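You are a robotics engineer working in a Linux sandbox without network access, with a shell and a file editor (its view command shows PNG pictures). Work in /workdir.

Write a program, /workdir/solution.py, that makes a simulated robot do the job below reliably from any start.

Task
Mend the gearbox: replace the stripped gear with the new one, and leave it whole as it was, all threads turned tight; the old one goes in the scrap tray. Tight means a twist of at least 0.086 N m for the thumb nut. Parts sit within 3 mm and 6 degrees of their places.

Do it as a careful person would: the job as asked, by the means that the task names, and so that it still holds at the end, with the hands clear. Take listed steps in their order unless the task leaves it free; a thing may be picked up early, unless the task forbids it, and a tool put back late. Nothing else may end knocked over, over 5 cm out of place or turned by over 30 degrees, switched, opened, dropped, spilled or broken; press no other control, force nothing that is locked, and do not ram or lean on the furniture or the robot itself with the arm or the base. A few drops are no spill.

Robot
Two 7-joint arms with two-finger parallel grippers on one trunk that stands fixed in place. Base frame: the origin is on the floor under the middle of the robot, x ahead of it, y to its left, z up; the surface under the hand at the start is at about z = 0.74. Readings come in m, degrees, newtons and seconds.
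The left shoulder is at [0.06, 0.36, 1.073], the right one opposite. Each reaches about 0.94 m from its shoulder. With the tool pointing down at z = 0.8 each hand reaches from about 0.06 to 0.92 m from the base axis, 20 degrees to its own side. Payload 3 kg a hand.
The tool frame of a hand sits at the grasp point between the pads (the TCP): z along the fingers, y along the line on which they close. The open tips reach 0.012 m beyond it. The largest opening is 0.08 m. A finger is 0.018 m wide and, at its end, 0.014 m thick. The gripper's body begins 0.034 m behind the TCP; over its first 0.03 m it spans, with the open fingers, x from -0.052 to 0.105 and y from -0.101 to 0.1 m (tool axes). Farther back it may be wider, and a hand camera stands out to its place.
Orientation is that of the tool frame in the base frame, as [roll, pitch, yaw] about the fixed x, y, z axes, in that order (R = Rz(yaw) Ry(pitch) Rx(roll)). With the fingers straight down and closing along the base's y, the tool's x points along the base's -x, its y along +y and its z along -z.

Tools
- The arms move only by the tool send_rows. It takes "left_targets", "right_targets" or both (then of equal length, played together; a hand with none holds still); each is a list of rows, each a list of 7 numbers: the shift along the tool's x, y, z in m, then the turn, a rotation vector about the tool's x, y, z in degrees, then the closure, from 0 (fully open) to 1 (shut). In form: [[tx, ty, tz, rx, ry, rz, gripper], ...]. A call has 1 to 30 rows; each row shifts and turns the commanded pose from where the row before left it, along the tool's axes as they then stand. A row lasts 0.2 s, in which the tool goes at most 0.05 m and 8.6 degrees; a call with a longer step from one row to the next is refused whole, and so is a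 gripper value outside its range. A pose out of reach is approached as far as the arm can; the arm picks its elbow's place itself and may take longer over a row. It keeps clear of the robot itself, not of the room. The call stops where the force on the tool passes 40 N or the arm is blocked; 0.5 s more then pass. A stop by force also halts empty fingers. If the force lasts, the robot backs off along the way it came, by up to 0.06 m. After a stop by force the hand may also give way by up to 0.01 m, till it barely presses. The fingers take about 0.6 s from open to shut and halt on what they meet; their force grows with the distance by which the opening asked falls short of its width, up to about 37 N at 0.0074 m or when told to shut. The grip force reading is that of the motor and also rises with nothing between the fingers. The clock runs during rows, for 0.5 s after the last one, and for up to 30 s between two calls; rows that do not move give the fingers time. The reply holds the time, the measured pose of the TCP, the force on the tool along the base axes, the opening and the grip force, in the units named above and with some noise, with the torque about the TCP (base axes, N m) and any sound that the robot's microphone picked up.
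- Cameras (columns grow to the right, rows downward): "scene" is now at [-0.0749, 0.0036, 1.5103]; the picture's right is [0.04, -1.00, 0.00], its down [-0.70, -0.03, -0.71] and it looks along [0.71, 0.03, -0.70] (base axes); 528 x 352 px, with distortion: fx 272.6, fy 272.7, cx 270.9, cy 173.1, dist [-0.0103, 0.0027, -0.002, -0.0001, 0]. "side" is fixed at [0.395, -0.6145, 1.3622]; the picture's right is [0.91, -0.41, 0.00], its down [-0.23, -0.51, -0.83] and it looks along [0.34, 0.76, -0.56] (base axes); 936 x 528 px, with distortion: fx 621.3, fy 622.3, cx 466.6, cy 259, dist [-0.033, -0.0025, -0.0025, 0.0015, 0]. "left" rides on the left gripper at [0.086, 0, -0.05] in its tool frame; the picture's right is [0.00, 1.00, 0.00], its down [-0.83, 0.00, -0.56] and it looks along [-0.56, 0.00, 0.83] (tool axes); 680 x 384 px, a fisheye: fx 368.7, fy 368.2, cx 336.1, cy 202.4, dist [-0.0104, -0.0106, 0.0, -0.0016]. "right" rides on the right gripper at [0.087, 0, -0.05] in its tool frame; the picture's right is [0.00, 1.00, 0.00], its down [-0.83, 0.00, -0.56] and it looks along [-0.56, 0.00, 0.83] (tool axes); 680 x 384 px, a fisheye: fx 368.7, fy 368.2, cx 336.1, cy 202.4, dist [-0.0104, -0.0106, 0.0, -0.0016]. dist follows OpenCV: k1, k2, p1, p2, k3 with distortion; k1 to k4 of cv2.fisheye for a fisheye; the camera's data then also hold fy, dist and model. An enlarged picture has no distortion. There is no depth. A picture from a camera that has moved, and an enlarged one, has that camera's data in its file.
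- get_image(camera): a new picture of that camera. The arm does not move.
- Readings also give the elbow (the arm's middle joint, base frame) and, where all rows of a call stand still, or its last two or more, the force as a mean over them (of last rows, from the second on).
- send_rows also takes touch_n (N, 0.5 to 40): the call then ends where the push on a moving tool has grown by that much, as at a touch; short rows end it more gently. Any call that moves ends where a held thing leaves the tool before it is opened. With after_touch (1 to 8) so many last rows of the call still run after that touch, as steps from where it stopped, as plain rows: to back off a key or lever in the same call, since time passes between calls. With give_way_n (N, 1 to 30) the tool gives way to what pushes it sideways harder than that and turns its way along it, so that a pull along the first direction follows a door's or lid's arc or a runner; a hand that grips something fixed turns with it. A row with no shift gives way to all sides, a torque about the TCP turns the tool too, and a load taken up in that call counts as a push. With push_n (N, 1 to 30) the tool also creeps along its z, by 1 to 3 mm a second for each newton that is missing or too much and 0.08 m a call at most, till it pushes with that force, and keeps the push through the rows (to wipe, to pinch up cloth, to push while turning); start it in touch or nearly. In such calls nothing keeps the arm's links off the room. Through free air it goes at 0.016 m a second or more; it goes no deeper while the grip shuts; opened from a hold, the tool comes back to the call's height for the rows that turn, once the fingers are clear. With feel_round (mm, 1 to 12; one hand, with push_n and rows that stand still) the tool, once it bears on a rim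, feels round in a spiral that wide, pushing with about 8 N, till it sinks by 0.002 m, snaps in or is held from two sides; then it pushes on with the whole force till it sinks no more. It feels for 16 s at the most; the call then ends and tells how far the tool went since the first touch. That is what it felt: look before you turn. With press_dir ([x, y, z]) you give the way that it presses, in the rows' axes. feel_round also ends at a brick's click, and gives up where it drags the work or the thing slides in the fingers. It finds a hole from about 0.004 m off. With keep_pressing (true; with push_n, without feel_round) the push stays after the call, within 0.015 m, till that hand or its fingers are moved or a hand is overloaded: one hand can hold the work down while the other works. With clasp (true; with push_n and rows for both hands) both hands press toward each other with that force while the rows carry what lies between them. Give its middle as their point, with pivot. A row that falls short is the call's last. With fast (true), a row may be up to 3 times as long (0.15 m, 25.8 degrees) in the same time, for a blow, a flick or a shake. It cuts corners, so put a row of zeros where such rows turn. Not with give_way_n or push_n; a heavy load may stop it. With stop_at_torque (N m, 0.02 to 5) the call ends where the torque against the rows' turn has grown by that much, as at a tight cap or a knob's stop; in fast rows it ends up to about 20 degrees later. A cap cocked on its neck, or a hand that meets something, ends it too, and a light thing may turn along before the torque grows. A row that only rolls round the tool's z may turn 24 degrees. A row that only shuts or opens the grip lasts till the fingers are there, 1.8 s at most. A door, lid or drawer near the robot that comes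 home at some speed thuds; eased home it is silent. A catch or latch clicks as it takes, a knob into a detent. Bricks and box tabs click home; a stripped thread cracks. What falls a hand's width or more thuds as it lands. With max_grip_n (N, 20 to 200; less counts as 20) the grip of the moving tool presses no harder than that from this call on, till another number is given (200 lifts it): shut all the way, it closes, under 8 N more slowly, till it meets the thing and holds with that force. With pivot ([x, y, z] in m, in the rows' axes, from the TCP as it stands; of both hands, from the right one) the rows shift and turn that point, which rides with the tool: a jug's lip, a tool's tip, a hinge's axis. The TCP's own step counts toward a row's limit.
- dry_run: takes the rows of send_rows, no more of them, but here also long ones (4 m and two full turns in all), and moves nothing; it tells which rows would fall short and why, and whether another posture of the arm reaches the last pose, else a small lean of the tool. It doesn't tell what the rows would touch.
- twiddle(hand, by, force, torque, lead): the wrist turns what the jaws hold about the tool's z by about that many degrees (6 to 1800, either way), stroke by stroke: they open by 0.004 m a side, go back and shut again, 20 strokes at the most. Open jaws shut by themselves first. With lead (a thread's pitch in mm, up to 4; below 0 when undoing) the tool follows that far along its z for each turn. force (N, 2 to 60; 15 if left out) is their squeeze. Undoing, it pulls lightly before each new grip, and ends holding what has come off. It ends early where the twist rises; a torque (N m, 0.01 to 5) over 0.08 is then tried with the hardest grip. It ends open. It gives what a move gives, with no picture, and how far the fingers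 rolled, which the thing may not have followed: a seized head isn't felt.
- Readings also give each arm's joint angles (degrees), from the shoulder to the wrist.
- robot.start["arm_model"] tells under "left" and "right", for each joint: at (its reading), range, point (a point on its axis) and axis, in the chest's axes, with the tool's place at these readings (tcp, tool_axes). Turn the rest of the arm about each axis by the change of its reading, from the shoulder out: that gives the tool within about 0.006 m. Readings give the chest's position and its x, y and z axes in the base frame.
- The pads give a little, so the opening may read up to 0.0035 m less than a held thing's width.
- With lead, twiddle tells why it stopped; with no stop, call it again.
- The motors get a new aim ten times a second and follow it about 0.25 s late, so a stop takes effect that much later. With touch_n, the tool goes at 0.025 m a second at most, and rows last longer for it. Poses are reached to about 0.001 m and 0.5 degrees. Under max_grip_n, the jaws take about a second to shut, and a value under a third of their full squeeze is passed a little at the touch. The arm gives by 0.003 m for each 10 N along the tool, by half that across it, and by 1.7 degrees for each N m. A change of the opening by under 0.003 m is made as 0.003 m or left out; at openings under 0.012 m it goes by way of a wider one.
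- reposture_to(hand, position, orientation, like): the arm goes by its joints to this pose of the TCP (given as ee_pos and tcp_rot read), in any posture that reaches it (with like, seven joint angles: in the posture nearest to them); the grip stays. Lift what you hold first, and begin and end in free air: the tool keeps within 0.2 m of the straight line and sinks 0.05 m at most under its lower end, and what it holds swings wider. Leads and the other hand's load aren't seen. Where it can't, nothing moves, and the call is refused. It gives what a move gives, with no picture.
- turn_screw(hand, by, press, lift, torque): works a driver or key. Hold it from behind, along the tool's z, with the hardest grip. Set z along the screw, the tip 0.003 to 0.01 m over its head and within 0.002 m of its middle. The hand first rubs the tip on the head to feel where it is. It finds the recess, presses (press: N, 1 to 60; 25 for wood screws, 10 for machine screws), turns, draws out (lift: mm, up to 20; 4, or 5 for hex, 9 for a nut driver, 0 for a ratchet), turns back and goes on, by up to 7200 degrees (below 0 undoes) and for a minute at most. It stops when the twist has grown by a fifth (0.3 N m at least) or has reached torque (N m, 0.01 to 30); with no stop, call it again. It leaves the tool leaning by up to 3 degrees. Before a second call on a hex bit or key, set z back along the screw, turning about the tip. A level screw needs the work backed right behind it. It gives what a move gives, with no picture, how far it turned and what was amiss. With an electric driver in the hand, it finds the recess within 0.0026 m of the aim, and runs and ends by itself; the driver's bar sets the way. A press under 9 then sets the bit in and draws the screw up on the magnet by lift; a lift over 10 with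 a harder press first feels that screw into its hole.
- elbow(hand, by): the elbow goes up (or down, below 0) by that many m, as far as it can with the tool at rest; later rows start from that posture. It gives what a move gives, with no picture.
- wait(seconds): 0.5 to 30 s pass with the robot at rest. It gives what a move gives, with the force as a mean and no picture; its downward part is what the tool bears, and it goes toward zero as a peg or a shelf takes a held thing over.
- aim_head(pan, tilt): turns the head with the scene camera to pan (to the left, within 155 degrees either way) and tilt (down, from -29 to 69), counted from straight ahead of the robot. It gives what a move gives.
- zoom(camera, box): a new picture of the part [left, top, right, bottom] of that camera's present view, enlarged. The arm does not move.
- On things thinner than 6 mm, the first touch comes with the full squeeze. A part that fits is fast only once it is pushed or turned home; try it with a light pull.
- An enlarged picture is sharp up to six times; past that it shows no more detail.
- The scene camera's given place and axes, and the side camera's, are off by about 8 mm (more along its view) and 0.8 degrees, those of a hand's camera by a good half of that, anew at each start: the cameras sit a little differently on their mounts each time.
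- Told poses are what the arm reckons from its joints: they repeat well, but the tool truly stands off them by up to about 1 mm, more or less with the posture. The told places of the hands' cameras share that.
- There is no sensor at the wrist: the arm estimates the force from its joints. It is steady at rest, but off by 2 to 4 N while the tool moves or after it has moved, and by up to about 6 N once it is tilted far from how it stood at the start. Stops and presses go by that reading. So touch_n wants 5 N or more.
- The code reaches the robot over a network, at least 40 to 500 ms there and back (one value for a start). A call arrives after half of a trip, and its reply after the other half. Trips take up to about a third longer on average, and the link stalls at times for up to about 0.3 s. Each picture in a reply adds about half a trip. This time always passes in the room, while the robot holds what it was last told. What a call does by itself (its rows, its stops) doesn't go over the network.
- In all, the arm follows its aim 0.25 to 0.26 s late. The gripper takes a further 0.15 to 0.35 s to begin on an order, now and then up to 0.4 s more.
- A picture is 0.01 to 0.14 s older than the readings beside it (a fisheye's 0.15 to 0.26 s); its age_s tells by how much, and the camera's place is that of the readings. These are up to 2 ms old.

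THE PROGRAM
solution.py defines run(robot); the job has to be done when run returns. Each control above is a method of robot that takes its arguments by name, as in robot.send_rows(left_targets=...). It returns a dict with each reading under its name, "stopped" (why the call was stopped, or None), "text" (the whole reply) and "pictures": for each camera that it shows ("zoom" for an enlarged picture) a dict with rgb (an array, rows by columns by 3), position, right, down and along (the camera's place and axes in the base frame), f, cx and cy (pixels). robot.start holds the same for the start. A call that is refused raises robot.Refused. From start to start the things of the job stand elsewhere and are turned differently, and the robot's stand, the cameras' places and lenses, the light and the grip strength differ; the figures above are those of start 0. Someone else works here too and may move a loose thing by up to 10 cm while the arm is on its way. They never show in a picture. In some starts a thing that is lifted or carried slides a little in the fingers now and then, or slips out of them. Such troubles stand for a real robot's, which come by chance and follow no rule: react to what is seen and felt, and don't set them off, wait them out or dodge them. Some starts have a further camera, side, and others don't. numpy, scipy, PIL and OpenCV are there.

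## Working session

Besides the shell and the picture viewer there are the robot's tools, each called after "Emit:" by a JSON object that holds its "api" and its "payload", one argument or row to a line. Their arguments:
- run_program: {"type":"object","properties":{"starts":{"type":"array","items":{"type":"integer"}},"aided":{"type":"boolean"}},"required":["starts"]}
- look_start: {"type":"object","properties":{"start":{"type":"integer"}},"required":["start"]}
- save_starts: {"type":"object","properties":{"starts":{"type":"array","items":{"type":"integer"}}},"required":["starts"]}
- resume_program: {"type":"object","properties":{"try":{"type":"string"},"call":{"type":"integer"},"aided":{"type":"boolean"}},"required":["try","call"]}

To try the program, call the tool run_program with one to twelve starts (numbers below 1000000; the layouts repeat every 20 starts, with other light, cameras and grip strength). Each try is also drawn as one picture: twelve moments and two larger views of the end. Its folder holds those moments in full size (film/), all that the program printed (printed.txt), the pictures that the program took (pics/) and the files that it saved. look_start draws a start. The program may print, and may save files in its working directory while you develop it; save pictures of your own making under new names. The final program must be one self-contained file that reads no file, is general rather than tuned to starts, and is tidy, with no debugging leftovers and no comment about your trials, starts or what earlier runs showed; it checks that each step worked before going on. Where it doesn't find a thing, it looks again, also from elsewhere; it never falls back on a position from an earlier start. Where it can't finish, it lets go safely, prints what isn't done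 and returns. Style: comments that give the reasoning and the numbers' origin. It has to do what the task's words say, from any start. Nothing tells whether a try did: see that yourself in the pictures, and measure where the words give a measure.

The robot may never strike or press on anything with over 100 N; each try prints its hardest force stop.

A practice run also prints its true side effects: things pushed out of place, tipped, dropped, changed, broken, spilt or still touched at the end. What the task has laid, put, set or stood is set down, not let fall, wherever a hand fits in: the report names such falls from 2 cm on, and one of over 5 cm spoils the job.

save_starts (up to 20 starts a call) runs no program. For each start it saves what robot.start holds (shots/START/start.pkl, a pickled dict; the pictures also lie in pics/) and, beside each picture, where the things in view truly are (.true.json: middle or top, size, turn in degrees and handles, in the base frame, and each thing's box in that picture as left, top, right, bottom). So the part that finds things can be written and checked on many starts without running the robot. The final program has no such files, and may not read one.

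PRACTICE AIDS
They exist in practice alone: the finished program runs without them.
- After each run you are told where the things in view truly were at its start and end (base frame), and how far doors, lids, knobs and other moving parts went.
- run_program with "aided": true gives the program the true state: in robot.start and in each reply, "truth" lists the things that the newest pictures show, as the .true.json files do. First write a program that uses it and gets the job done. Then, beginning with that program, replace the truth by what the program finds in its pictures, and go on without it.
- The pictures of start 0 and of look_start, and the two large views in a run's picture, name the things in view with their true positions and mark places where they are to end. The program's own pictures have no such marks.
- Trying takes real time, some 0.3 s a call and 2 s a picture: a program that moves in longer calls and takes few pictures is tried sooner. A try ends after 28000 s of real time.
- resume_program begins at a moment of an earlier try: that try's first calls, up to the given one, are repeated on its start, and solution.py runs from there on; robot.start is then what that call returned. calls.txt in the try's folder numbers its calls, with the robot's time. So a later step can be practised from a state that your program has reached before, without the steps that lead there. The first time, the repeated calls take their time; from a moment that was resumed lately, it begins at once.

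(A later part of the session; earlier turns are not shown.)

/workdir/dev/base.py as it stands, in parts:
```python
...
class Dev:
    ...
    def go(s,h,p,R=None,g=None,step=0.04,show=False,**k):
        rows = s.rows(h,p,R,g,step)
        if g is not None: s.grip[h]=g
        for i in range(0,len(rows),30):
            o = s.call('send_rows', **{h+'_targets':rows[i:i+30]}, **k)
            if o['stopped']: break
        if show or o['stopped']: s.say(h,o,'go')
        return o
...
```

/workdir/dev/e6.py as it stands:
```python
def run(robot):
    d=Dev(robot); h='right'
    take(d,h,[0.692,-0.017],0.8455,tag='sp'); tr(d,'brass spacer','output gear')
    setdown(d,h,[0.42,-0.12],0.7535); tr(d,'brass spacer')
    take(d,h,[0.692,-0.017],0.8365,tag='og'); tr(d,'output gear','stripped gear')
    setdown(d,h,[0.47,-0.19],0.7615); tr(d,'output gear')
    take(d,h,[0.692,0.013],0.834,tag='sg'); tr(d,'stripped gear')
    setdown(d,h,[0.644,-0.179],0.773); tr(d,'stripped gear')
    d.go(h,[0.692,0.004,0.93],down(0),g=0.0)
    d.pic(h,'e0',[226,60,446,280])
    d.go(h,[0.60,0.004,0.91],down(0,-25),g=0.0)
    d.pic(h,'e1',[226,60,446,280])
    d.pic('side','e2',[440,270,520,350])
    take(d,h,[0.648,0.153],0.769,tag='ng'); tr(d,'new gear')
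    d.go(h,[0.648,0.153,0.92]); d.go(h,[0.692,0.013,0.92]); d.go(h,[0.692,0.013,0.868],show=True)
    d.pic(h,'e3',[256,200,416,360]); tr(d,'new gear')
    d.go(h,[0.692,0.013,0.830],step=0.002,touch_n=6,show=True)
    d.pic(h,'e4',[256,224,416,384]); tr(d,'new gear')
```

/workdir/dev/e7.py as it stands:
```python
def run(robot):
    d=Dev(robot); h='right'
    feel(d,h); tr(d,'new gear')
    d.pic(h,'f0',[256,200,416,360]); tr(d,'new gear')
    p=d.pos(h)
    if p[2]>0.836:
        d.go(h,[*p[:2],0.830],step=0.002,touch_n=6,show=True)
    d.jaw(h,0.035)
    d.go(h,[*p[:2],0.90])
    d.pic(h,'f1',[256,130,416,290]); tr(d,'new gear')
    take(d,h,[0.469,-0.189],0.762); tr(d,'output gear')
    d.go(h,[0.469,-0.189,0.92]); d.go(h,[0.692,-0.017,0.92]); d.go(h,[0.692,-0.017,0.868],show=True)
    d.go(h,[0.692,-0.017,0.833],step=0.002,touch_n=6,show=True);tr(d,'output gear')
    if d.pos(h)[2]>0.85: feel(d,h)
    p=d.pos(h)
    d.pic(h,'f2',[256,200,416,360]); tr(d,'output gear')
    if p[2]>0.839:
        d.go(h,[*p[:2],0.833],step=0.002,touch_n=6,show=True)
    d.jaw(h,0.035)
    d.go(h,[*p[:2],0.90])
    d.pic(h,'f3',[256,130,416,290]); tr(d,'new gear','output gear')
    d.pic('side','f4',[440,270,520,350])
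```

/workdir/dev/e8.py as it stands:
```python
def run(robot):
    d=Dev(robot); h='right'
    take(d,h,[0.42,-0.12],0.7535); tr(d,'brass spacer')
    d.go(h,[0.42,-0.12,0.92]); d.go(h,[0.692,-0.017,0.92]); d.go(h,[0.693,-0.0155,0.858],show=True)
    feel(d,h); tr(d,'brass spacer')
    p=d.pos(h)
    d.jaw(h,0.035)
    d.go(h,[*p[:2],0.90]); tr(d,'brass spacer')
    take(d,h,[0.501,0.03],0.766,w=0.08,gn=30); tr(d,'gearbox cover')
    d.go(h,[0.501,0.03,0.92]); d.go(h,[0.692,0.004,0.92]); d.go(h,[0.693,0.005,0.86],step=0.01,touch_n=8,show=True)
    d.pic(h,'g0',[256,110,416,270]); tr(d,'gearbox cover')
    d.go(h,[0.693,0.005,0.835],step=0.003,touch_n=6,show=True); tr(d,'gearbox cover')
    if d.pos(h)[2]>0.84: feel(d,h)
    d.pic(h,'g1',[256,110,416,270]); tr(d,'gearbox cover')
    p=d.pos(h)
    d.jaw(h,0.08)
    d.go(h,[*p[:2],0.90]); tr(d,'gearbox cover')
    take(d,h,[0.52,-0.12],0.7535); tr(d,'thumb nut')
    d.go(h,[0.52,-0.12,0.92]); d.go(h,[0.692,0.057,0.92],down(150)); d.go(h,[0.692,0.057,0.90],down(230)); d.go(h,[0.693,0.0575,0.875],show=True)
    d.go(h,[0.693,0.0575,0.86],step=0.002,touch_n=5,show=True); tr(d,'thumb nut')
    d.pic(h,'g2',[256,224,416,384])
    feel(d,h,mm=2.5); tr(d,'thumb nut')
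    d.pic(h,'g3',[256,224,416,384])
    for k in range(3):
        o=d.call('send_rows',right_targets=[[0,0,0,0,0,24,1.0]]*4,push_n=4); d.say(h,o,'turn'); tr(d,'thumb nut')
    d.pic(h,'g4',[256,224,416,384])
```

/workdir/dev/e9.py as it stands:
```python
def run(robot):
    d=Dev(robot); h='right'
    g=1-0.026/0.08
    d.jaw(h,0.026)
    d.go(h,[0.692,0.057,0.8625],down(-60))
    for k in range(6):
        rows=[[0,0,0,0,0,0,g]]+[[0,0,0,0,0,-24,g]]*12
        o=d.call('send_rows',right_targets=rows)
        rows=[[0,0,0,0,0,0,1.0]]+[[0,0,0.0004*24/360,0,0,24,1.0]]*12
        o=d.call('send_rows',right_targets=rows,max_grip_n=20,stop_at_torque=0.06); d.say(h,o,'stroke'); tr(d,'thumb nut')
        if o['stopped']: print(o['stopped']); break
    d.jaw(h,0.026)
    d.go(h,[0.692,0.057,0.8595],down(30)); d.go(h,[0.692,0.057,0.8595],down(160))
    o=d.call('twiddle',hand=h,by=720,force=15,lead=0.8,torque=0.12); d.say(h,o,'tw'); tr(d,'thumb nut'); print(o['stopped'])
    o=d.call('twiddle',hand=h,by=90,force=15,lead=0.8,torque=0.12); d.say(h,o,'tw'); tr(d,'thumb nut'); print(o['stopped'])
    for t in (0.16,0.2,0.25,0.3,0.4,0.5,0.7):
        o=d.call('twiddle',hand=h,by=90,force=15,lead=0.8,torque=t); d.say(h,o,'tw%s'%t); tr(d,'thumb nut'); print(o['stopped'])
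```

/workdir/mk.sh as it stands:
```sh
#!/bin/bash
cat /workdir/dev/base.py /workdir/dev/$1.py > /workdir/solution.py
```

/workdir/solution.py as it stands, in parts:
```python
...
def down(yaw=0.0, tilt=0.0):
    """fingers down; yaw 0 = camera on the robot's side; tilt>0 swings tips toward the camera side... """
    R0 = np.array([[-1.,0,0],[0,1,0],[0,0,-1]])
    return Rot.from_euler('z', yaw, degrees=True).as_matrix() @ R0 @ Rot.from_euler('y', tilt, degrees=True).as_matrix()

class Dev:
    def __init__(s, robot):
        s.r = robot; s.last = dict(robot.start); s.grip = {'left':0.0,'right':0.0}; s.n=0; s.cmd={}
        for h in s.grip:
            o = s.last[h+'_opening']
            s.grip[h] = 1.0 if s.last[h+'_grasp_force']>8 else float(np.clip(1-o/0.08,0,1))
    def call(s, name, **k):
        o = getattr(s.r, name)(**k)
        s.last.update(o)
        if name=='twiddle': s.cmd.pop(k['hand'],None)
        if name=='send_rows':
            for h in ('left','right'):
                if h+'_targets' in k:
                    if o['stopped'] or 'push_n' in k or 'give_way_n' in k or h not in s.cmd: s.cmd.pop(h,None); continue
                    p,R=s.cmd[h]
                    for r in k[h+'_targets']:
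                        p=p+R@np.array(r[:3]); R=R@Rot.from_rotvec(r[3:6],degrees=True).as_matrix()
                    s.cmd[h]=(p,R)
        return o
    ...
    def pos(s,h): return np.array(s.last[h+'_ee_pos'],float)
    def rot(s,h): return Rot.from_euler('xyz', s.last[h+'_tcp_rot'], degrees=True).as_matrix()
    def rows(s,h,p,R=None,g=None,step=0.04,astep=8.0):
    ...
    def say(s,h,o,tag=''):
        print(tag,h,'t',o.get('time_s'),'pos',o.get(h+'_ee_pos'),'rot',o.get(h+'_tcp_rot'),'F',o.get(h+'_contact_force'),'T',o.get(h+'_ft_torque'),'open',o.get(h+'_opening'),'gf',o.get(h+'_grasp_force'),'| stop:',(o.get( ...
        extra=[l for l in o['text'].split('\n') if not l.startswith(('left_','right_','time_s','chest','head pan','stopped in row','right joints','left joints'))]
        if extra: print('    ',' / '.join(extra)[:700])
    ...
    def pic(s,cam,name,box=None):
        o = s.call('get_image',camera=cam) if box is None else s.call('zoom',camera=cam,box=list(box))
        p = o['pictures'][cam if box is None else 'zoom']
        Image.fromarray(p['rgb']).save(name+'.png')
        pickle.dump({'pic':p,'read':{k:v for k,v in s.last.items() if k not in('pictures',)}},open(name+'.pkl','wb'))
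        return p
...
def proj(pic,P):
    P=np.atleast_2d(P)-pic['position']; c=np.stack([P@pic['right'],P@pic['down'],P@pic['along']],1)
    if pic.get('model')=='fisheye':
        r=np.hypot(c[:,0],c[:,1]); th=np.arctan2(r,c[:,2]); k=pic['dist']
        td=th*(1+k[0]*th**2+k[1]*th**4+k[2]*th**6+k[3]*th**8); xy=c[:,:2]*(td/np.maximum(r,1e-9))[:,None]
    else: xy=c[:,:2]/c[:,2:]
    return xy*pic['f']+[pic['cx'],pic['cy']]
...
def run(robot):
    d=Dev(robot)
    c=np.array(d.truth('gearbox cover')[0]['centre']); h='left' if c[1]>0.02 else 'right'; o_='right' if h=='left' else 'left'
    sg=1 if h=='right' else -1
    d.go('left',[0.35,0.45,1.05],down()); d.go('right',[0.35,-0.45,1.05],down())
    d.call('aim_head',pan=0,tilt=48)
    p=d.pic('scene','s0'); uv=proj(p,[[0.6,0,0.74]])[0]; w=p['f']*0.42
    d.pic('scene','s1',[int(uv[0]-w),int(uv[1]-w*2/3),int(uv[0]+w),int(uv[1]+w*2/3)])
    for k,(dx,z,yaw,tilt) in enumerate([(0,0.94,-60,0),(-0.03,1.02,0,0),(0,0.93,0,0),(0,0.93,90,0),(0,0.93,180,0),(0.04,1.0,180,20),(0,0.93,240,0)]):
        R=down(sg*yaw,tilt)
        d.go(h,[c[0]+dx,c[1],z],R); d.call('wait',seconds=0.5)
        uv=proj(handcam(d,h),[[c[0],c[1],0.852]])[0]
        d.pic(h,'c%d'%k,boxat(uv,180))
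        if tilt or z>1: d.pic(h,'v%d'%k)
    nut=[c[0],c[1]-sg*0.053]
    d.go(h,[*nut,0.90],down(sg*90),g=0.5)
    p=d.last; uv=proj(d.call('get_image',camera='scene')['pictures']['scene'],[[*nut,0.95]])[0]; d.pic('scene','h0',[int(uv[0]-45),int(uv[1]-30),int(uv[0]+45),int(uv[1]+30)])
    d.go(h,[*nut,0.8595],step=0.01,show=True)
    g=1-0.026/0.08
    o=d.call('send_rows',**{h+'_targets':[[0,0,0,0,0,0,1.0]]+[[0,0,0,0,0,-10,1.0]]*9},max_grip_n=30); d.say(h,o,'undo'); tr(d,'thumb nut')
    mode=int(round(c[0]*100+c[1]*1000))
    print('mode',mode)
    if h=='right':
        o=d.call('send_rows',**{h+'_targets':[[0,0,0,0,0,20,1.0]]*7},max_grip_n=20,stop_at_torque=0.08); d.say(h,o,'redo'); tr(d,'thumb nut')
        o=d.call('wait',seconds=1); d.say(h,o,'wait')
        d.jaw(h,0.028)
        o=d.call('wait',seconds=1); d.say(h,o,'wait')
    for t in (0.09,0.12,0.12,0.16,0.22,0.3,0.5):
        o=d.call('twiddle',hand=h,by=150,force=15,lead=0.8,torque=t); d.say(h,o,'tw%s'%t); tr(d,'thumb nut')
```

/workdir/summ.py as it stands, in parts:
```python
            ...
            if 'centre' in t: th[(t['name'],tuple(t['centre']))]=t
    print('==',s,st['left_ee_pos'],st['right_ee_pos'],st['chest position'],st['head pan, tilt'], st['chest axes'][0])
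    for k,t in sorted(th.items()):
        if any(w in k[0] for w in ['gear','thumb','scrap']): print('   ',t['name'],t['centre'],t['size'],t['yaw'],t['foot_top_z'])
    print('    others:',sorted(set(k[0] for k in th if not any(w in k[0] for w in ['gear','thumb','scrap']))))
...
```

View /workdir/m.png

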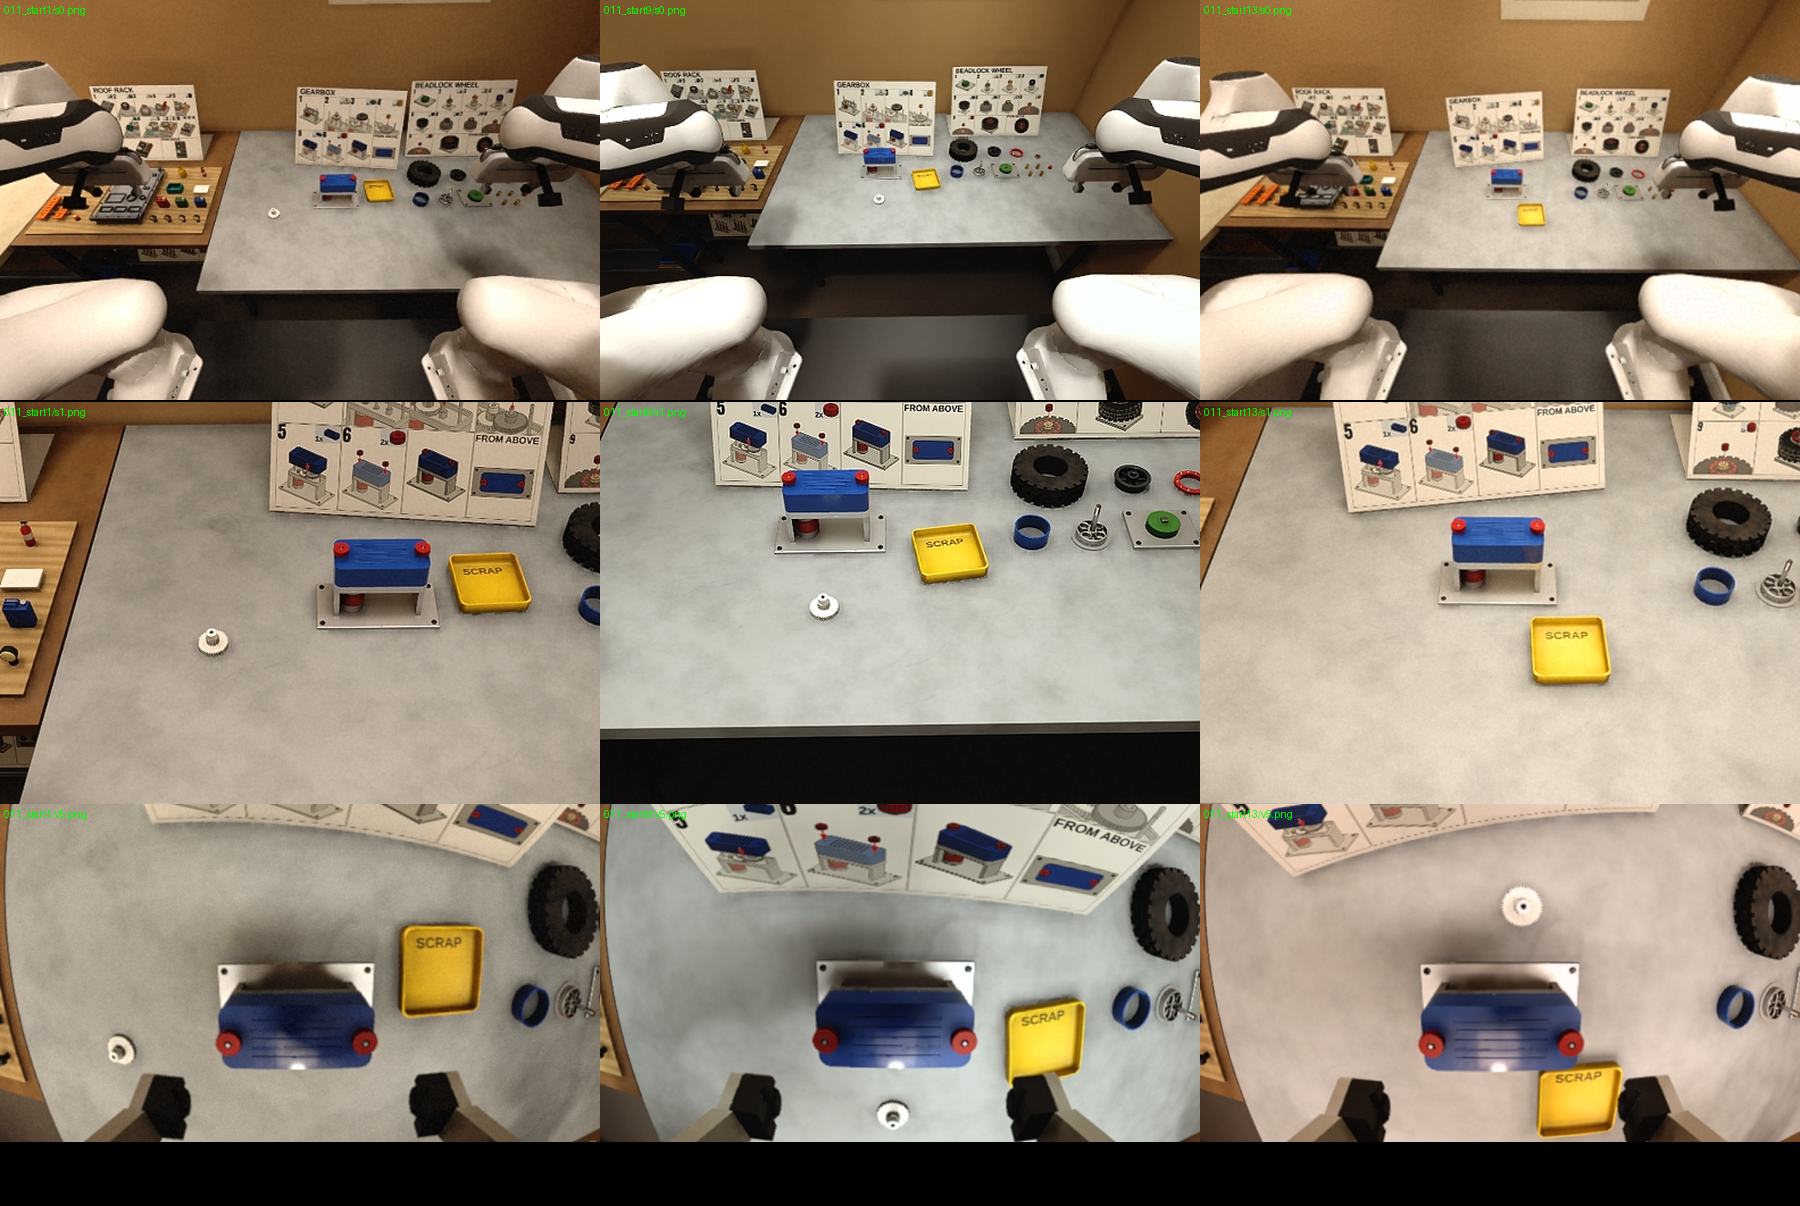

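```bash
mkdir -p /workdir/src && cd /workdir && cat > src/a_head.py <<'E'
"""Mend the gearbox: take it apart, swap the stripped gear for the new one, put it together."""
import math
from dataclasses import dataclass

import cv2
import numpy as np
from scipy import ndimage
from scipy.optimize import least_squares
from scipy.spatial.transform import Rotation

# All lengths are in m, all angles in degrees.

TABLE_Z = 0.74
TIP = 0.012
STUD_SPAN = 0.053
STUD_TOP = 0.120
PITCH = 0.0008
THREAD = 0.005
TRAVEL = 0.17
LOOK = 0.13
REACH = 0.775
GRIP_N = 30
TIGHT_NM = 0.16


@dataclass(frozen=True)
class Kind:
    colour: str
    height: float
    radius: float
    width: float
    grip: float
    seat: float
    entry: float
    along: float = 0.0


NUT = Kind("red", 0.012, 0.009, 0.0185, 0.0145, 0.106, 0.120)
COVER = Kind("blue", 0.034, 0.068, 0.0555, 0.026, 0.072, 0.089)
SPACER = Kind("brass", 0.010, 0.0065, 0.0127, 0.0140, 0.092, 0.102, -0.021)
OUTPUT = Kind("dark", 0.017, 0.0205, 0.0146, 0.0220, 0.075, 0.102, -0.021)
OLD = Kind("brown", 0.028, 0.0185, 0.0136, 0.029, 0.065, 0.093, 0.009)
NEW = Kind("white", 0.028, 0.0185, 0.0136, 0.029, 0.065, 0.093, 0.009)


class Setback(Exception):
    """A step did not work; it may be tried again."""


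class Dropped(Setback):
    """The held part has left the fingers."""


def unit(angle):
    return np.array([math.cos(math.radians(angle)), math.sin(math.radians(angle))])


def tool_axes(yaw, lean=0.0):
    """Fingers down. At yaw 0 the camera is on the robot's side; a lean above 0 raises it."""
    return Rotation.from_euler("ZY", [yaw, 180 + lean], degrees=True).as_matrix()

E
cat > src/c_arm.py <<'E'

class Arm:
    """One arm. Rows count from the commanded pose, so that pose is kept track of here."""

    def __init__(self, robot, readings, name):
        self.robot, self.readings, self.name = robot, readings, name
        self.side = 1 if name == "right" else -1
        self.shoulder = np.array([0.06, -0.36 * self.side])
        self.closure = 0.0
        self.held = None
        self.bias = None
        self.resync()

    def read(self, key):
        return np.array(self.readings[f"{self.name}_{key}"], float)

    @property
    def pos(self):
        return self.read("ee_pos")

    @property
    def axes(self):
        return Rotation.from_euler("xyz", self.read("tcp_rot"), degrees=True).as_matrix()

    @property
    def opening(self):
        return float(self.read("opening"))

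    def stretch(self, xy):
        return float(np.linalg.norm(np.asarray(xy)[:2] - self.shoulder))

    def yaw_range(self, xy):
        """Yaws that the wrist joint (-209 to 119) allows over xy, less 25 for the elbow's swing."""
        dx, dy = np.asarray(xy)[:2] - self.shoulder
        heading = math.degrees(math.atan2(dy, dx))
        return sorted((heading - self.side * 94, heading + self.side * 184))

    def resync(self):
        self.aim, self.aim_axes = self.pos, self.axes

    def aim_angles(self):
        axes = self.aim_axes
        yaw = math.degrees(math.atan2(-axes[0, 1], axes[1, 1]))
        middle = np.mean(self.yaw_range(self.aim))
        return (yaw - middle + 180) % 360 - 180 + middle, math.degrees(math.asin(axes[2, 0]))

    def call(self, tool, **args):
        reply = getattr(self.robot, tool)(**args)
        self.readings.update(reply)
        return reply

    def send(self, rows, **options):
        """Play rows of [shift, turn]; return why they were stopped, or None."""
        for first in range(0, len(rows), 30):
            batch = [[*map(float, row), self.closure] for row in rows[first:first + 30]]
            stop = self.call("send_rows", **{f"{self.name}_targets": batch}, **options)["stopped"]
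            if stop or "push_n" in options:
                self.resync()
            else:
                for row in batch:
                    self.aim = self.aim + self.aim_axes @ row[:3]
                    self.aim_axes = self.aim_axes @ Rotation.from_rotvec(row[3:6], degrees=True).as_matrix()
            if self.held and self.opening < self.held.kind.width - 0.004:
                self.held = None
                raise Dropped("the part has left the fingers")
            if stop:
                return stop
        return None

    def path(self, places, yaw, lean, step):
        """Rows along straight legs through the places; the first leg also takes the turn."""
        yaw0, lean0 = self.aim_angles()
        yaw = yaw0 if yaw is None else yaw
        rest = Rotation.from_matrix(tool_axes(yaw0, lean0).T @ self.aim_axes).as_rotvec()
        rows, here, axes = [], self.aim, self.aim_axes
        turn = math.hypot(yaw - yaw0, lean - lean0) + np.degrees(np.linalg.norm(rest))
        for place in places:
            shift = np.asarray(place, float) - here
            count = max(1, math.ceil(np.linalg.norm(shift) / step), math.ceil(turn / 8.4))
            for share in np.arange(1, count + 1) / count:
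                left = 1 - share if turn else 0.0
                after = (tool_axes(yaw + left * (yaw0 - yaw), lean + left * (lean0 - lean))
                         @ Rotation.from_rotvec(left * rest).as_matrix())
                rows.append([*axes.T @ shift / count,
                             *Rotation.from_matrix(axes.T @ after).as_rotvec(degrees=True)])
                axes = after
            here, turn = here + shift, 0.0
        return rows

    def move(self, *places, yaw=None, lean=0.0, step=0.04):
        """Go through free air; anything that stops the arm there is a setback."""
        stop = self.send(self.path(places, yaw, lean, step))
        if stop:
            raise Setback(f"the {self.name} arm was stopped: {stop}")
        if np.linalg.norm(self.pos - self.aim) > 0.002:
            self.resync()

    def settle(self, place, yaw=None, lean=0.0):
        """Go to the place, then take out what joint friction leaves (up to about 1 mm)."""
        self.move(place, yaw=yaw, lean=lean, step=0.02)
        for _ in range(3):
            if np.linalg.norm(self.pos - place) < 0.0006:
                break
            self.aim = self.pos
            self.move(place, lean=lean)

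    def lower(self, z, lean=0.0, expected=None):
        """Feel straight down to z. Return True where something is in the way."""
        xy = self.aim[:2]
        for _ in range(6):
            before = self.pos[2]
            if not self.send(self.path([[*xy, z]], None, lean, 0.004), touch_n=6):
                return False
            if before - self.pos[2] < 0.0008 or (expected and abs(self.pos[2] - expected) < 0.0015):
                break
        return True

    def roll_to(self, yaw):
        """Turn on the spot; pure rolls may be 24 degrees a row."""
        turn = self.aim_angles()[0] - yaw
        count = math.ceil(abs(turn) / 23.9)
        if abs(turn) > 1 and self.send([[0, 0, 0, 0, 0, turn / count]] * count):
            raise Setback(f"the {self.name} wrist was stopped")

    def open(self, gap):
        self.held, self.closure = None, float(np.clip(1 - gap / 0.08, 0, 1))
        self.send([[0] * 6])

    def shut(self, force=GRIP_N):
        self.closure = 1.0
        self.send([[0] * 6], max_grip_n=force)

E
cat > src/aided1.py <<'E'

import pickle
from PIL import Image

@dataclass
class Part:
    name: str
    kind: Kind
    seat: np.ndarray = None
    xy: np.ndarray = None
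    mounted: bool = True
    yaw: float = 90.0

class Spy:
    def __init__(s, robot): s.r=robot; s.start=robot.start; s.Refused=robot.Refused; s.log=open('log.txt','w'); s.n=0; s.truth=robot.start.get('truth',[]); s.last=dict(robot.start)
    def note(s,*a): print(*a,file=s.log,flush=True)
    def __getattr__(s,name):
        f=getattr(s.r,name)
        def g(**k):
            o=f(**k); s.n+=1; s.last.update(o)
            if 'truth' in o: s.truth=o['truth']
            h=k.get('hand') or ('left' if 'left_targets' in k else 'right' if 'right_targets' in k else None)
            if h:
                extra=[l for l in o['text'].split('\n') if not l.startswith(('left_','right_','time_s','chest','head pan','stopped in row','right joints','left joints','stops so far'))]
                s.note('  #%d'%s.n,name[:4],h[0],len(k.get(h+'_targets',[])),{a:b for a,b in k.items() if 'targets' not in a and a!='hand'} or '','t',o.get('time_s'),o.get(h+'_ee_pos'),o.get(h+'_tcp_rot'),'F',o.get(h+'_contact_force'),'Tz',o.get(h+'_ft_torque')[2],'op',o.get(h+'_opening'),'gf',o.get(h+'_grasp_force'),'STOP '+o['stopped'] if o['stopped'] else '',' / '.join(extra))
            return o
        return g

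def proj(pic,P):
    P=np.atleast_2d(P)-pic['position']; c=np.stack([P@pic['right'],P@pic['down'],P@pic['along']],1)
    if pic.get('model')=='fisheye':
        r=np.hypot(c[:,0],c[:,1]); th=np.arctan2(r,c[:,2]); k=pic['dist']
        td=th*(1+k[0]*th**2+k[1]*th**4+k[2]*th**6+k[3]*th**8); xy=c[:,:2]*(td/np.maximum(r,1e-9))[:,None]
    else: xy=c[:,:2]/c[:,2:]
    return xy*pic['f']+[pic['cx'],pic['cy']]

class Job:
    def __init__(s, robot):
        s.robot=robot; s.readings=dict(robot.start)
        s.arms=[Arm(robot,s.readings,n) for n in('right','left')]; s.active=None; s.table=TABLE_Z; s.k=0; s.known={}
        s.rng=np.random.default_rng(int(abs(robot.start['left_ee_pos'][0])*1e4))
    def pic(s,cam,tag,box=None,**meta):
        o=s.robot.get_image(camera=cam) if box is None else s.robot.zoom(camera=cam,box=[int(v) for v in box])
        s.readings.update(o); p=o['pictures'][cam if box is None else 'zoom']; s.k+=1
        q={k:v for k,v in p.items() if k!='rgb'}
        n='p%03d_%s'%(s.k,tag.replace(' ','-')); Image.fromarray(p['rgb']).save(n+'.png')
        pickle.dump({'pic':q,'cam':cam,'truth':s.robot.truth,'read':{k:v for k,v in s.readings.items() if k.startswith(('left_','right_'))},**meta},open(n+'.pkl','wb'))
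        return p
    def true(s,name,near=None):
        c=[t for t in s.robot.truth if t['name']==name and 'centre' in t]
        if near is not None: c.sort(key=lambda t:np.linalg.norm(np.array(t['centre'][:2])-near[:2]))
        return c[0] if c else None
    def inhand(s,arm,part,tag):
        box=[146,4,526,384] if part.kind is COVER else [246,204,426,384]
        s.pic(arm.name,'in_%s_%s'%(part.name,tag),box)
        t=s.true(part.name,arm.pos)
        if t:
            d=arm.axes.T@(np.array(t['centre'])-arm.pos); d[2]-=part.kind.grip-part.kind.height/2
            s.robot.note('INHAND',part.name,tag,np.round(d*1000,1),'tilt',t['tilt'])
    def retire(s,arm):
        if arm.pos[2]<s.table+TRAVEL-0.005: arm.move([*arm.aim[:2],s.table+TRAVEL])
        arm.move([0.35,-0.45*arm.side,1.05],yaw=0)
    def use(s,*places):
        far=lambda a:max(a.stretch(p) for p in places)
        arm=s.active if s.active and far(s.active)<=REACH else min(s.arms,key=far)
        if arm is not s.active:
            if s.active: s.retire(s.active)
            s.active=arm
        return arm
    def travel(s,arm,xy,z,yaw):
        high=s.table+TRAVEL
        if arm.aim[2]<high-0.003: arm.move([*arm.aim[:2],high],step=0.02)
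        arm.move([*xy,max(z,high)],*([[*xy,z]] if z<high else []),yaw=yaw)
    def look(s,arm,part,xy,top,yaws,half=0.045):
        for i,yaw in enumerate(yaws):
            if i==0: s.travel(arm,xy,top+LOOK,yaw)
            else: arm.roll_to(yaw)
            r=368*half/0.2; v=202-368*math.radians(34-25.5); v=max(v,r)
            s.pic(arm.name,'look_%s_%s%d'%(part.name,'box' if part.mounted else 'tab',i),[336-r,v-r,336+r,v+r],top=top,xy=xy)
    def locate(s,arm,part):
        for attempt in range(4):
            base=s.table+(part.kind.seat if part.mounted else 0)
            yaws=[90*arm.side] if arm.bias is not None else [-60*arm.side,200*arm.side,90*arm.side]
            s.look(arm,part,part.xy+s.rng.normal(0,0.004,2),base+part.kind.height,yaws,0.09 if part.kind is COVER else 0.05); arm.bias=0
            s.pic(arm.name,'wide_'+part.name)
            t=s.true(part.name,part.xy)
            if t is None or np.linalg.norm(np.array(t['centre'][:2])-part.xy)>0.3:
                s.robot.note('NOT SEEN',part.name); s.head('lost'); t=s.true(part.name,part.xy)
                if t is None: raise RuntimeError('lost '+part.name)
            xy=np.array(t['centre'][:2]); moved=np.linalg.norm(xy-part.xy); part.xy=xy
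            if moved>0.005: s.robot.note('EVENT moved',part.name,round(moved,3),t)
            if abs(t['tilt'])>10 or abs(t['foot_top_z'][0]-base)>0.004:
                s.robot.note('EVENT tipped',t); 
                if moved<0.01: s.head('tipped'); raise RuntimeError('tipped '+part.name)
            if part.kind is COVER: part.yaw=t['yaw']%180
            if moved<0.01: return
    def head(s,tag):
        for a in s.arms: 
            if a is s.active or tag=='start': s.retire(a)
        s.arms[0].call('aim_head',pan=0,tilt=48)
        p=s.pic('scene','head_'+tag); uv=proj(p,[[0.58,0,0.74]])[0]; w=p['f']*0.5
        s.pic('scene','headz_'+tag,[uv[0]-w,uv[1]-w*2/3,uv[0]+w,uv[1]+w*2/3])
    def spot(s,radius):
        best=None
        for x in np.arange(s.box[0]-0.28,s.box[0]-0.1,0.01):
            for y in np.arange(-0.25,0.25,0.01):
                p=np.array([x,y])
                if max(a.stretch(p) for a in s.arms)>0.76 or x<0.33: continue
                if np.hypot(x-s.box[0],max(0,abs(y-s.box[1])-0.06))<0.15: continue
                obs=[(q.xy,q.kind.radius) for q in s.parts if not q.mounted]+[(s.tray,0.07)]
                if any(np.linalg.norm(p-c)<r+radius+0.04 for c,r in obs): continue
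                c=np.linalg.norm(p-s.box)
                if best is None or c<best[0]: best=(c,p)
        return best[1]
    def grasp(s,arm,part,lean=0,yaw=None):
        k=part.kind; z=s.table+(k.seat if part.mounted else 0)+k.grip
        if yaw is None: yaw=part.yaw if arm.side>0 else part.yaw-180
        arm.closure=1-min(0.08,k.width+0.021)/0.08
        if lean:
            arm.move([*part.xy,0.92],yaw=yaw,lean=lean); arm.move([*part.xy,z+0.07],lean=lean); z-=0.003
        else:
            if np.linalg.norm(arm.aim[:2]-part.xy)>0.03: s.travel(arm,part.xy,s.table+TRAVEL,yaw)
            arm.move([*part.xy,arm.aim[2]],yaw=yaw)
            arm.settle([*part.xy,z+0.012 if k is not COVER else z+0.024])
        if arm.lower(z,lean): s.robot.note('EVENT blocked',part.name,arm.pos[2]-z)
        arm.shut()
        if abs(arm.opening-k.width)>0.002: arm.open(0.035); raise Setback('missed '+part.name)
        arm.held=part; s.inhand(arm,part,'a')
        part.mounted=False
        stop=arm.send(arm.path([[*arm.aim[:2],s.table+TRAVEL]],None,lean,0.01))
        s.inhand(arm,part,'b')
    def put(s,arm,part,xy,floor=0.0,lean=0):
        z=s.table+floor+part.kind.grip
        arm.move([*xy,s.table+TRAVEL],[*xy,z+0.015],yaw=90*arm.side if not lean else None,lean=lean,step=0.03)
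        s.inhand(arm,part,'d')
        arm.lower(z-0.008,lean,expected=z); s.robot.note('PUT',part.name,round((arm.pos[2]-z)*1000,1))
        arm.open(min(0.08,part.kind.width+0.016)); part.xy=np.array(xy); part.yaw=90
        arm.move([*arm.aim[:2],s.table+TRAVEL],lean=lean)
        if lean: arm.move(arm.aim)
    def pick(s,part,*dest):
        arm=s.use(part.xy,*dest)
        if not part.mounted or part.kind in(NUT,): s.locate(arm,part)
        elif part.kind in (SPACER,OLD,COVER): 
            b=arm.bias; arm.bias=0; s.locate(arm,part); arm.bias=b
        d=part.xy-s.box
        if not part.mounted and 0<d[0]<0.14 and abs(d[1])<0.16:
            s.grasp(arm,part,lean=12,yaw=180*arm.side); arm.move([*arm.aim[:2],0.93],lean=12); s.put(arm,part,s.spot(0.02),-0.003,lean=12); return s.pick(part,*dest)
        s.grasp(arm,part); return arm
    def remove(s,part):
        if part.kind is OLD:
            arm=s.pick(part,s.tray); s.travel(arm,s.tray,s.table+TRAVEL,90*arm.side); s.pic(arm.name,'wide_tray'); t=s.true('scrap tray')
            if t:
                if np.linalg.norm(s.tray-t['centre'][:2])>0.005: s.robot.note('EVENT moved tray',t)
                s.tray=np.array(t['centre'][:2])
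            s.put(arm,part,s.tray,0.003); s.pic(arm.name,'wide_scrapped')
        else:
            if part.kind is NUT and part.mounted: arm=s.unscrew(part)
            else: arm=s.pick(part)
            part.xy=np.array([9.,9]); xy=s.spot(part.kind.radius); part.xy=arm.pos[:2]
            s.put(arm,part,xy)
    def stroke(s,arm,sense,**opt):
        return arm.send([[0,0,sense*PITCH*24/360,0,0,sense*24]]*11,**opt)
    def unscrew(s,part):
        arm=s.use(part.xy); s.locate(arm,part); z=s.table+NUT.seat+NUT.grip
        lo,hi=arm.yaw_range(part.xy); y0=(lo+hi)/2-132
        arm.closure=1-0.03/0.08; arm.move([*part.xy,z+0.03]); arm.roll_to(y0); arm.settle([*part.xy,z+0.012])
        for k in range(14):
            arm.settle([*part.xy,z+min(THREAD,k*264/360*PITCH)])
            arm.shut(30 if k==0 or k>=8 else 20); s.stroke(arm,-1)
            if k>=8:
                if not arm.send(arm.path([arm.aim+[0,0,0.006]],None,0,0.003),touch_n=9): break
            arm.open(0.028); arm.roll_to(y0)
        arm.held=part; part.mounted=False; s.inhand(arm,part,'a'); arm.move([*arm.aim[:2],s.table+TRAVEL],step=0.01); arm.roll_to(90*arm.side); s.inhand(arm,part,'b'); return arm
    def press(s,arm,part,xy):
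        top=s.table+part.kind.seat+part.kind.height+TIP
        arm.move([*xy,top+0.014]); arm.open(0.0075); arm.lower(top-0.005,expected=top); s.robot.note('PRESS',part.name,arm.name,round((arm.pos[2]-top)*1000,1),arm.opening); h=arm.pos[2]-top
        arm.move([*xy,top+0.02]); return h
    def mount(s,part):
        arm=s.pick(part,part.seat); k=part.kind; xy=part.seat+s.rng.normal(0,0.0006,2)
        arm.move([*xy,s.table+TRAVEL],yaw=90*arm.side,step=0.03); s.inhand(arm,part,'c')
        home=s.table+k.seat+k.grip+(THREAD if k is NUT else 0); entry=s.table+k.entry+k.grip
        arm.settle([*xy,entry+0.010] if k is not COVER else [*xy,entry+0.012])
        arm.lower(home-0.004,expected=home); s.robot.note('LOWERED',part.name,'over home',round((arm.pos[2]-home)*1000,1),'entry',round((entry-home)*1000,1),'aim err',np.round((xy-part.seat)*1000,1))
        if arm.pos[2]>home+0.002:
            arm.send([[0]*6]*3,push_n=8,feel_round=4); s.robot.note('FELT',round((arm.pos[2]-home)*1000,1))
        if arm.pos[2]>home+0.002 and k not in (COVER,NUT):
            arm.send([[0,0,0,0,0,3]]*4+[[0,0,0,0,0,-3]]*4,push_n=8); s.robot.note('WIGGLED',round((arm.pos[2]-home)*1000,1))
        s.inhand(arm,part,'e'); xy=arm.pos[:2]
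        if k is NUT: s.screw(arm,part)
        else: arm.open(min(0.08,k.width+0.012))
        part.mounted=True; part.xy=part.seat.copy()
        s.press(arm,part,part.seat); s.robot.note('MOUNTED',s.true(part.name,part.seat))
    def screw(s,arm,part):
        xy=part.seat; lo,hi=arm.yaw_range(xy); y0=(lo+hi)/2+132; z=s.table+NUT.seat+NUT.grip
        arm.send([[0,0,0,0,0,20]]*6,push_n=5)
        for k in range(11):
            arm.open(0.028); arm.roll_to(y0); arm.settle([*xy,z+max(0,THREAD-(k*264+250)/360*PITCH)]); arm.shut(20)
            stop=s.stroke(arm,1,stop_at_torque=0.12,**({'push_n':5} if k==0 else {})); s.robot.note('STROKE',k,s.true(part.name,xy))
            if stop and k>5: break
        arm.open(0.028); arm.roll_to(90*arm.side); arm.settle([*xy,z])
        for k in range(3):
            o=arm.call('twiddle',hand=arm.name,by=360,force=15,lead=0.8,torque=TIGHT_NM); arm.resync(); arm.closure=1-arm.opening/0.08
            if o['stopped']: break
    def again(s,step,part):
        for n in range(4):
            try: s.robot.note('STEP',step.__name__,part.name); return step(part)
            except Setback as why:
                arm=s.active; s.robot.note('EVENT setback',part.name,why,arm.pos); arm.call('wait',seconds=2); s.pic(arm.name,'wide_setback'); s.robot.note('   now',s.true(part.name,arm.pos))
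                arm.open(0.04); arm.move([*arm.aim[:2],0.93]); s.head('setback'); t=s.true(part.name,part.xy); s.robot.note('   then',t)
                if t: part.xy=np.array(t['centre'][:2]); part.mounted=abs(t['foot_top_z'][0]-s.table-part.kind.seat)<0.002
        raise RuntimeError('gave up')
    def mend(s):
        s.head('start'); s.box=np.array(s.true('gearbox cover')['centre'][:2]); s.tray=np.array(s.true('scrap tray')['centre'][:2]); new=s.true('new gear')
        P=lambda n,k,a:Part(n,k,s.box+[0,a],s.box+[0,a])
        nuts=[P('thumb nut',NUT,a) for a in(-STUD_SPAN,STUD_SPAN)]
        cover,spacer,out,old,gear=[P(n,k,k.along) for n,k in(('gearbox cover',COVER),('brass spacer',SPACER),('output gear',OUTPUT),('stripped gear',OLD),('new gear',NEW))]
        s.parts=nuts+[cover,spacer,out,old,gear]; gear.mounted=False
        arm=s.use(s.box)
        if not new:
            arm.move([s.box[0]+0.04,s.box[1],1.0],yaw=180*arm.side,lean=20); s.pic(arm.name,'wide_behind'); new=s.true('new gear'); arm.move([*s.box,1.0],yaw=90*arm.side)
        gear.xy=np.array(new['centre'][:2])
        s.travel(arm,s.box,0.89,90*arm.side); s.press(arm,cover,s.box)
        for p in nuts+[cover,spacer,out,old]: s.again(s.remove,p)
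        for p in [gear,out,spacer,cover]+nuts: s.again(s.mount,p)
        s.head('end')

def run(robot):
    spy=Spy(robot); job=Job(spy)
    try: job.mend()
    except Exception as e:
        import traceback; spy.note(traceback.format_exc()); print('FAILED',repr(e)[:200])
E
python - <<'E'
import sys; sys.path.insert(0,'/workdir')
exec(open('/workdir/src/a_head.py').read())
R0=np.diag([-1.,1,-1])
d=lambda y,t:Rotation.from_euler('z',y,degrees=True).as_matrix()@R0@Rotation.from_euler('y',t,degrees=True).as_matrix()
print(np.abs(d(70,20)-tool_axes(70,20)).max(), tool_axes(0,20))
E
cat src/a_head.py src/c_arm.py src/aided1.py > solution.py && python -c "import solution"
```

```text
1.1102230246251565e-16 [[-0.93969262  0.         -0.34202014]
 [ 0.          1.          0.        ]
 [ 0.34202014  0.         -0.93969262]]
```

```bash
cd /workdir && cat > dev/e11.py <<'E'
def run(robot):
    d=Dev(robot); h='right'
    c=robot.start['pictures']['side']; P=c['position']+0.56*c['along']; z=c['down']
    d.go('left',[0.35,0.45,1.05],down())
    for k,(ang,g) in enumerate([(0,0.035),(90,0.035),(180,0.035),(-90,0.035),(-90,0.0075),(-90,0.08)]):
        y=Rot.from_rotvec(z*ang,degrees=True).apply(c['along']); R=np.stack([np.cross(y,z),y,z],1)
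        if k==3:
            for a in (90,0):
                y=Rot.from_rotvec(z*a,degrees=True).apply(c['along']); d.go(h,P+0.05*z,np.stack([np.cross(y,z),y,z],1))
        d.go(h,P+0.05*z,R,g=1-g/0.08); d.call('wait',seconds=1)
        d.pic('side','h%d'%k,[466-160,259-130,466+160,259+90])
        uv=proj(c,P+0.05*z)[0]; d.pic('side','t%d'%k,[int(uv[0]-80),int(uv[1]-60),int(uv[0]+80),int(uv[1]+30)])
E
./mk.sh e11
```

```text
(no output)
```

Emit:
{"api": "run_program", "payload": {
  "starts": [0],
  "aided": true
}}

```text
start 0: the program ran to its end; ended at 47 s after 27 calls; force stops 0; side effects: none; picture: runs/012_start0/film.png
truly, at the start (base frame, m): new gear middle [0.648, 0.153, 0.754], turned 41.0 degrees; gearbox cover middle [0.692, 0.004, 0.829], turned -90.0 degrees; thumb nut middle [0.692, 0.057, 0.852], turned -90.0 degrees; thumb nut middle [0.692, -0.049, 0.852], turned -90.0 degrees; scrap tray top [0.644, -0.179, 0.744], turned 100.0 degrees; scrap tray middle [0.644, -0.179, 0.751], turned -80.0 degrees; spot lamp middle [0.592, 0.49, 0.765], turned -90.0 degrees; model jerry can middle [0.659, 0.494, 0.772], turned -90.0 degrees; inner ring middle [0.68, -0.306, 0.753], turned -90.0 degrees; spot lamp middle [0.592, 0.54, 0.765], turned -90.0 degrees; rear rim half middle [0.68, -0.399, 0.773], turned -90.0 degrees; model jerry can middle [0.659, 0.562, 0.772], turned -90.0 degrees; cooler lid middle [0.737, 0.515, 0.755], turned -90.0 degrees
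truly, at the end (base frame, m): new gear middle [0.648, 0.153, 0.754], turned 41.0 degrees; gearbox cover middle [0.692, 0.004, 0.829], turned -90.0 degrees; thumb nut middle [0.692, 0.057, 0.852], turned -90.0 degrees; thumb nut middle [0.692, -0.049, 0.852], turned -90.0 degrees; scrap tray top [0.644, -0.179, 0.744], turned 100.0 degrees; scrap tray middle [0.644, -0.179, 0.751], turned -80.0 degrees; inner ring middle [0.68, -0.306, 0.753], turned -90.0 degrees; rear rim half middle [0.68, -0.399, 0.773], turned -90.0 degrees; crawler tyre middle [0.81, -0.351, 0.76], turned -90.0 degrees; spot lamp middle [0.592, 0.49, 0.765], turned -90.0 degrees; spot lamp middle [0.592, 0.54, 0.765], turned -90.0 degrees; spot lamp middle [0.592, 0.59, 0.765], turned -90.0 degrees; model jerry can middle [0.659, 0.494, 0.772], turned -90.0 degrees; model jerry can middle [0.659, 0.562, 0.772], turned -90.0 degrees; front rim half middle [0.81, -0.491, 0.75], turned -90.0 degrees
```

```bash
cd /workdir && cat > dev/grid.py <<'E'
import pickle,numpy as np,cv2,sys
from scipy.spatial.transform import Rotation as Rot
exec(open('dev/base.py').read())
out=[]
for n in sys.argv[1:]:
    d=pickle.load(open(n,'rb')); p=d['pic']; r=d['read']; R=Rot.from_euler('xyz',r['right_tcp_rot'],degrees=True).as_matrix(); P=np.array(r['right_ee_pos'])
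    im=p['rgb'].copy(); ax=0 if abs(R[:,1]@p['along'])>0.7 else 1
    st=0.02 if '/h' in n else 0.005; N=6
    for i in range(-N,N+1):
        for a,b in (((i*st,0.02),(i*st,-0.16 if st>.01 else -0.04)),((-N*st,-i*st-(0.04 if st>.01 else 0.01)),(N*st,-i*st-(0.04 if st>.01 else 0.01)))):
            uv=proj(p,[P+R[:,ax]*q[0]+R[:,2]*q[1] for q in (a,b)]).astype(int)
            zero=(a[0]==b[0]==0) or (abs(a[1])<1e-9 and abs(b[1])<1e-9)
            cv2.line(im,tuple(uv[0]),tuple(uv[1]),(255,0,0) if zero else (0,200,0),1)
    cv2.putText(im,'%s ax%d'%(n[-6:],ax),(10,30),0,0.8,(0,0,255),2)
    out.append(cv2.resize(im,(900,int(900*im.shape[0]/im.shape[1]))))
H=max(o.shape[0] for o in out); out=[np.pad(o,((0,H-o.shape[0]),(0,0),(0,0))) for o in out]
Image.fromarray(np.vstack([np.hstack(out[i:i+2]) for i in range(0,len(out),2)])).save('m.png')
E
python dev/grid.py runs/012_start0/{h0,h2,h1,h3,t4,t5}.pkl
```

```text
(no output)
```

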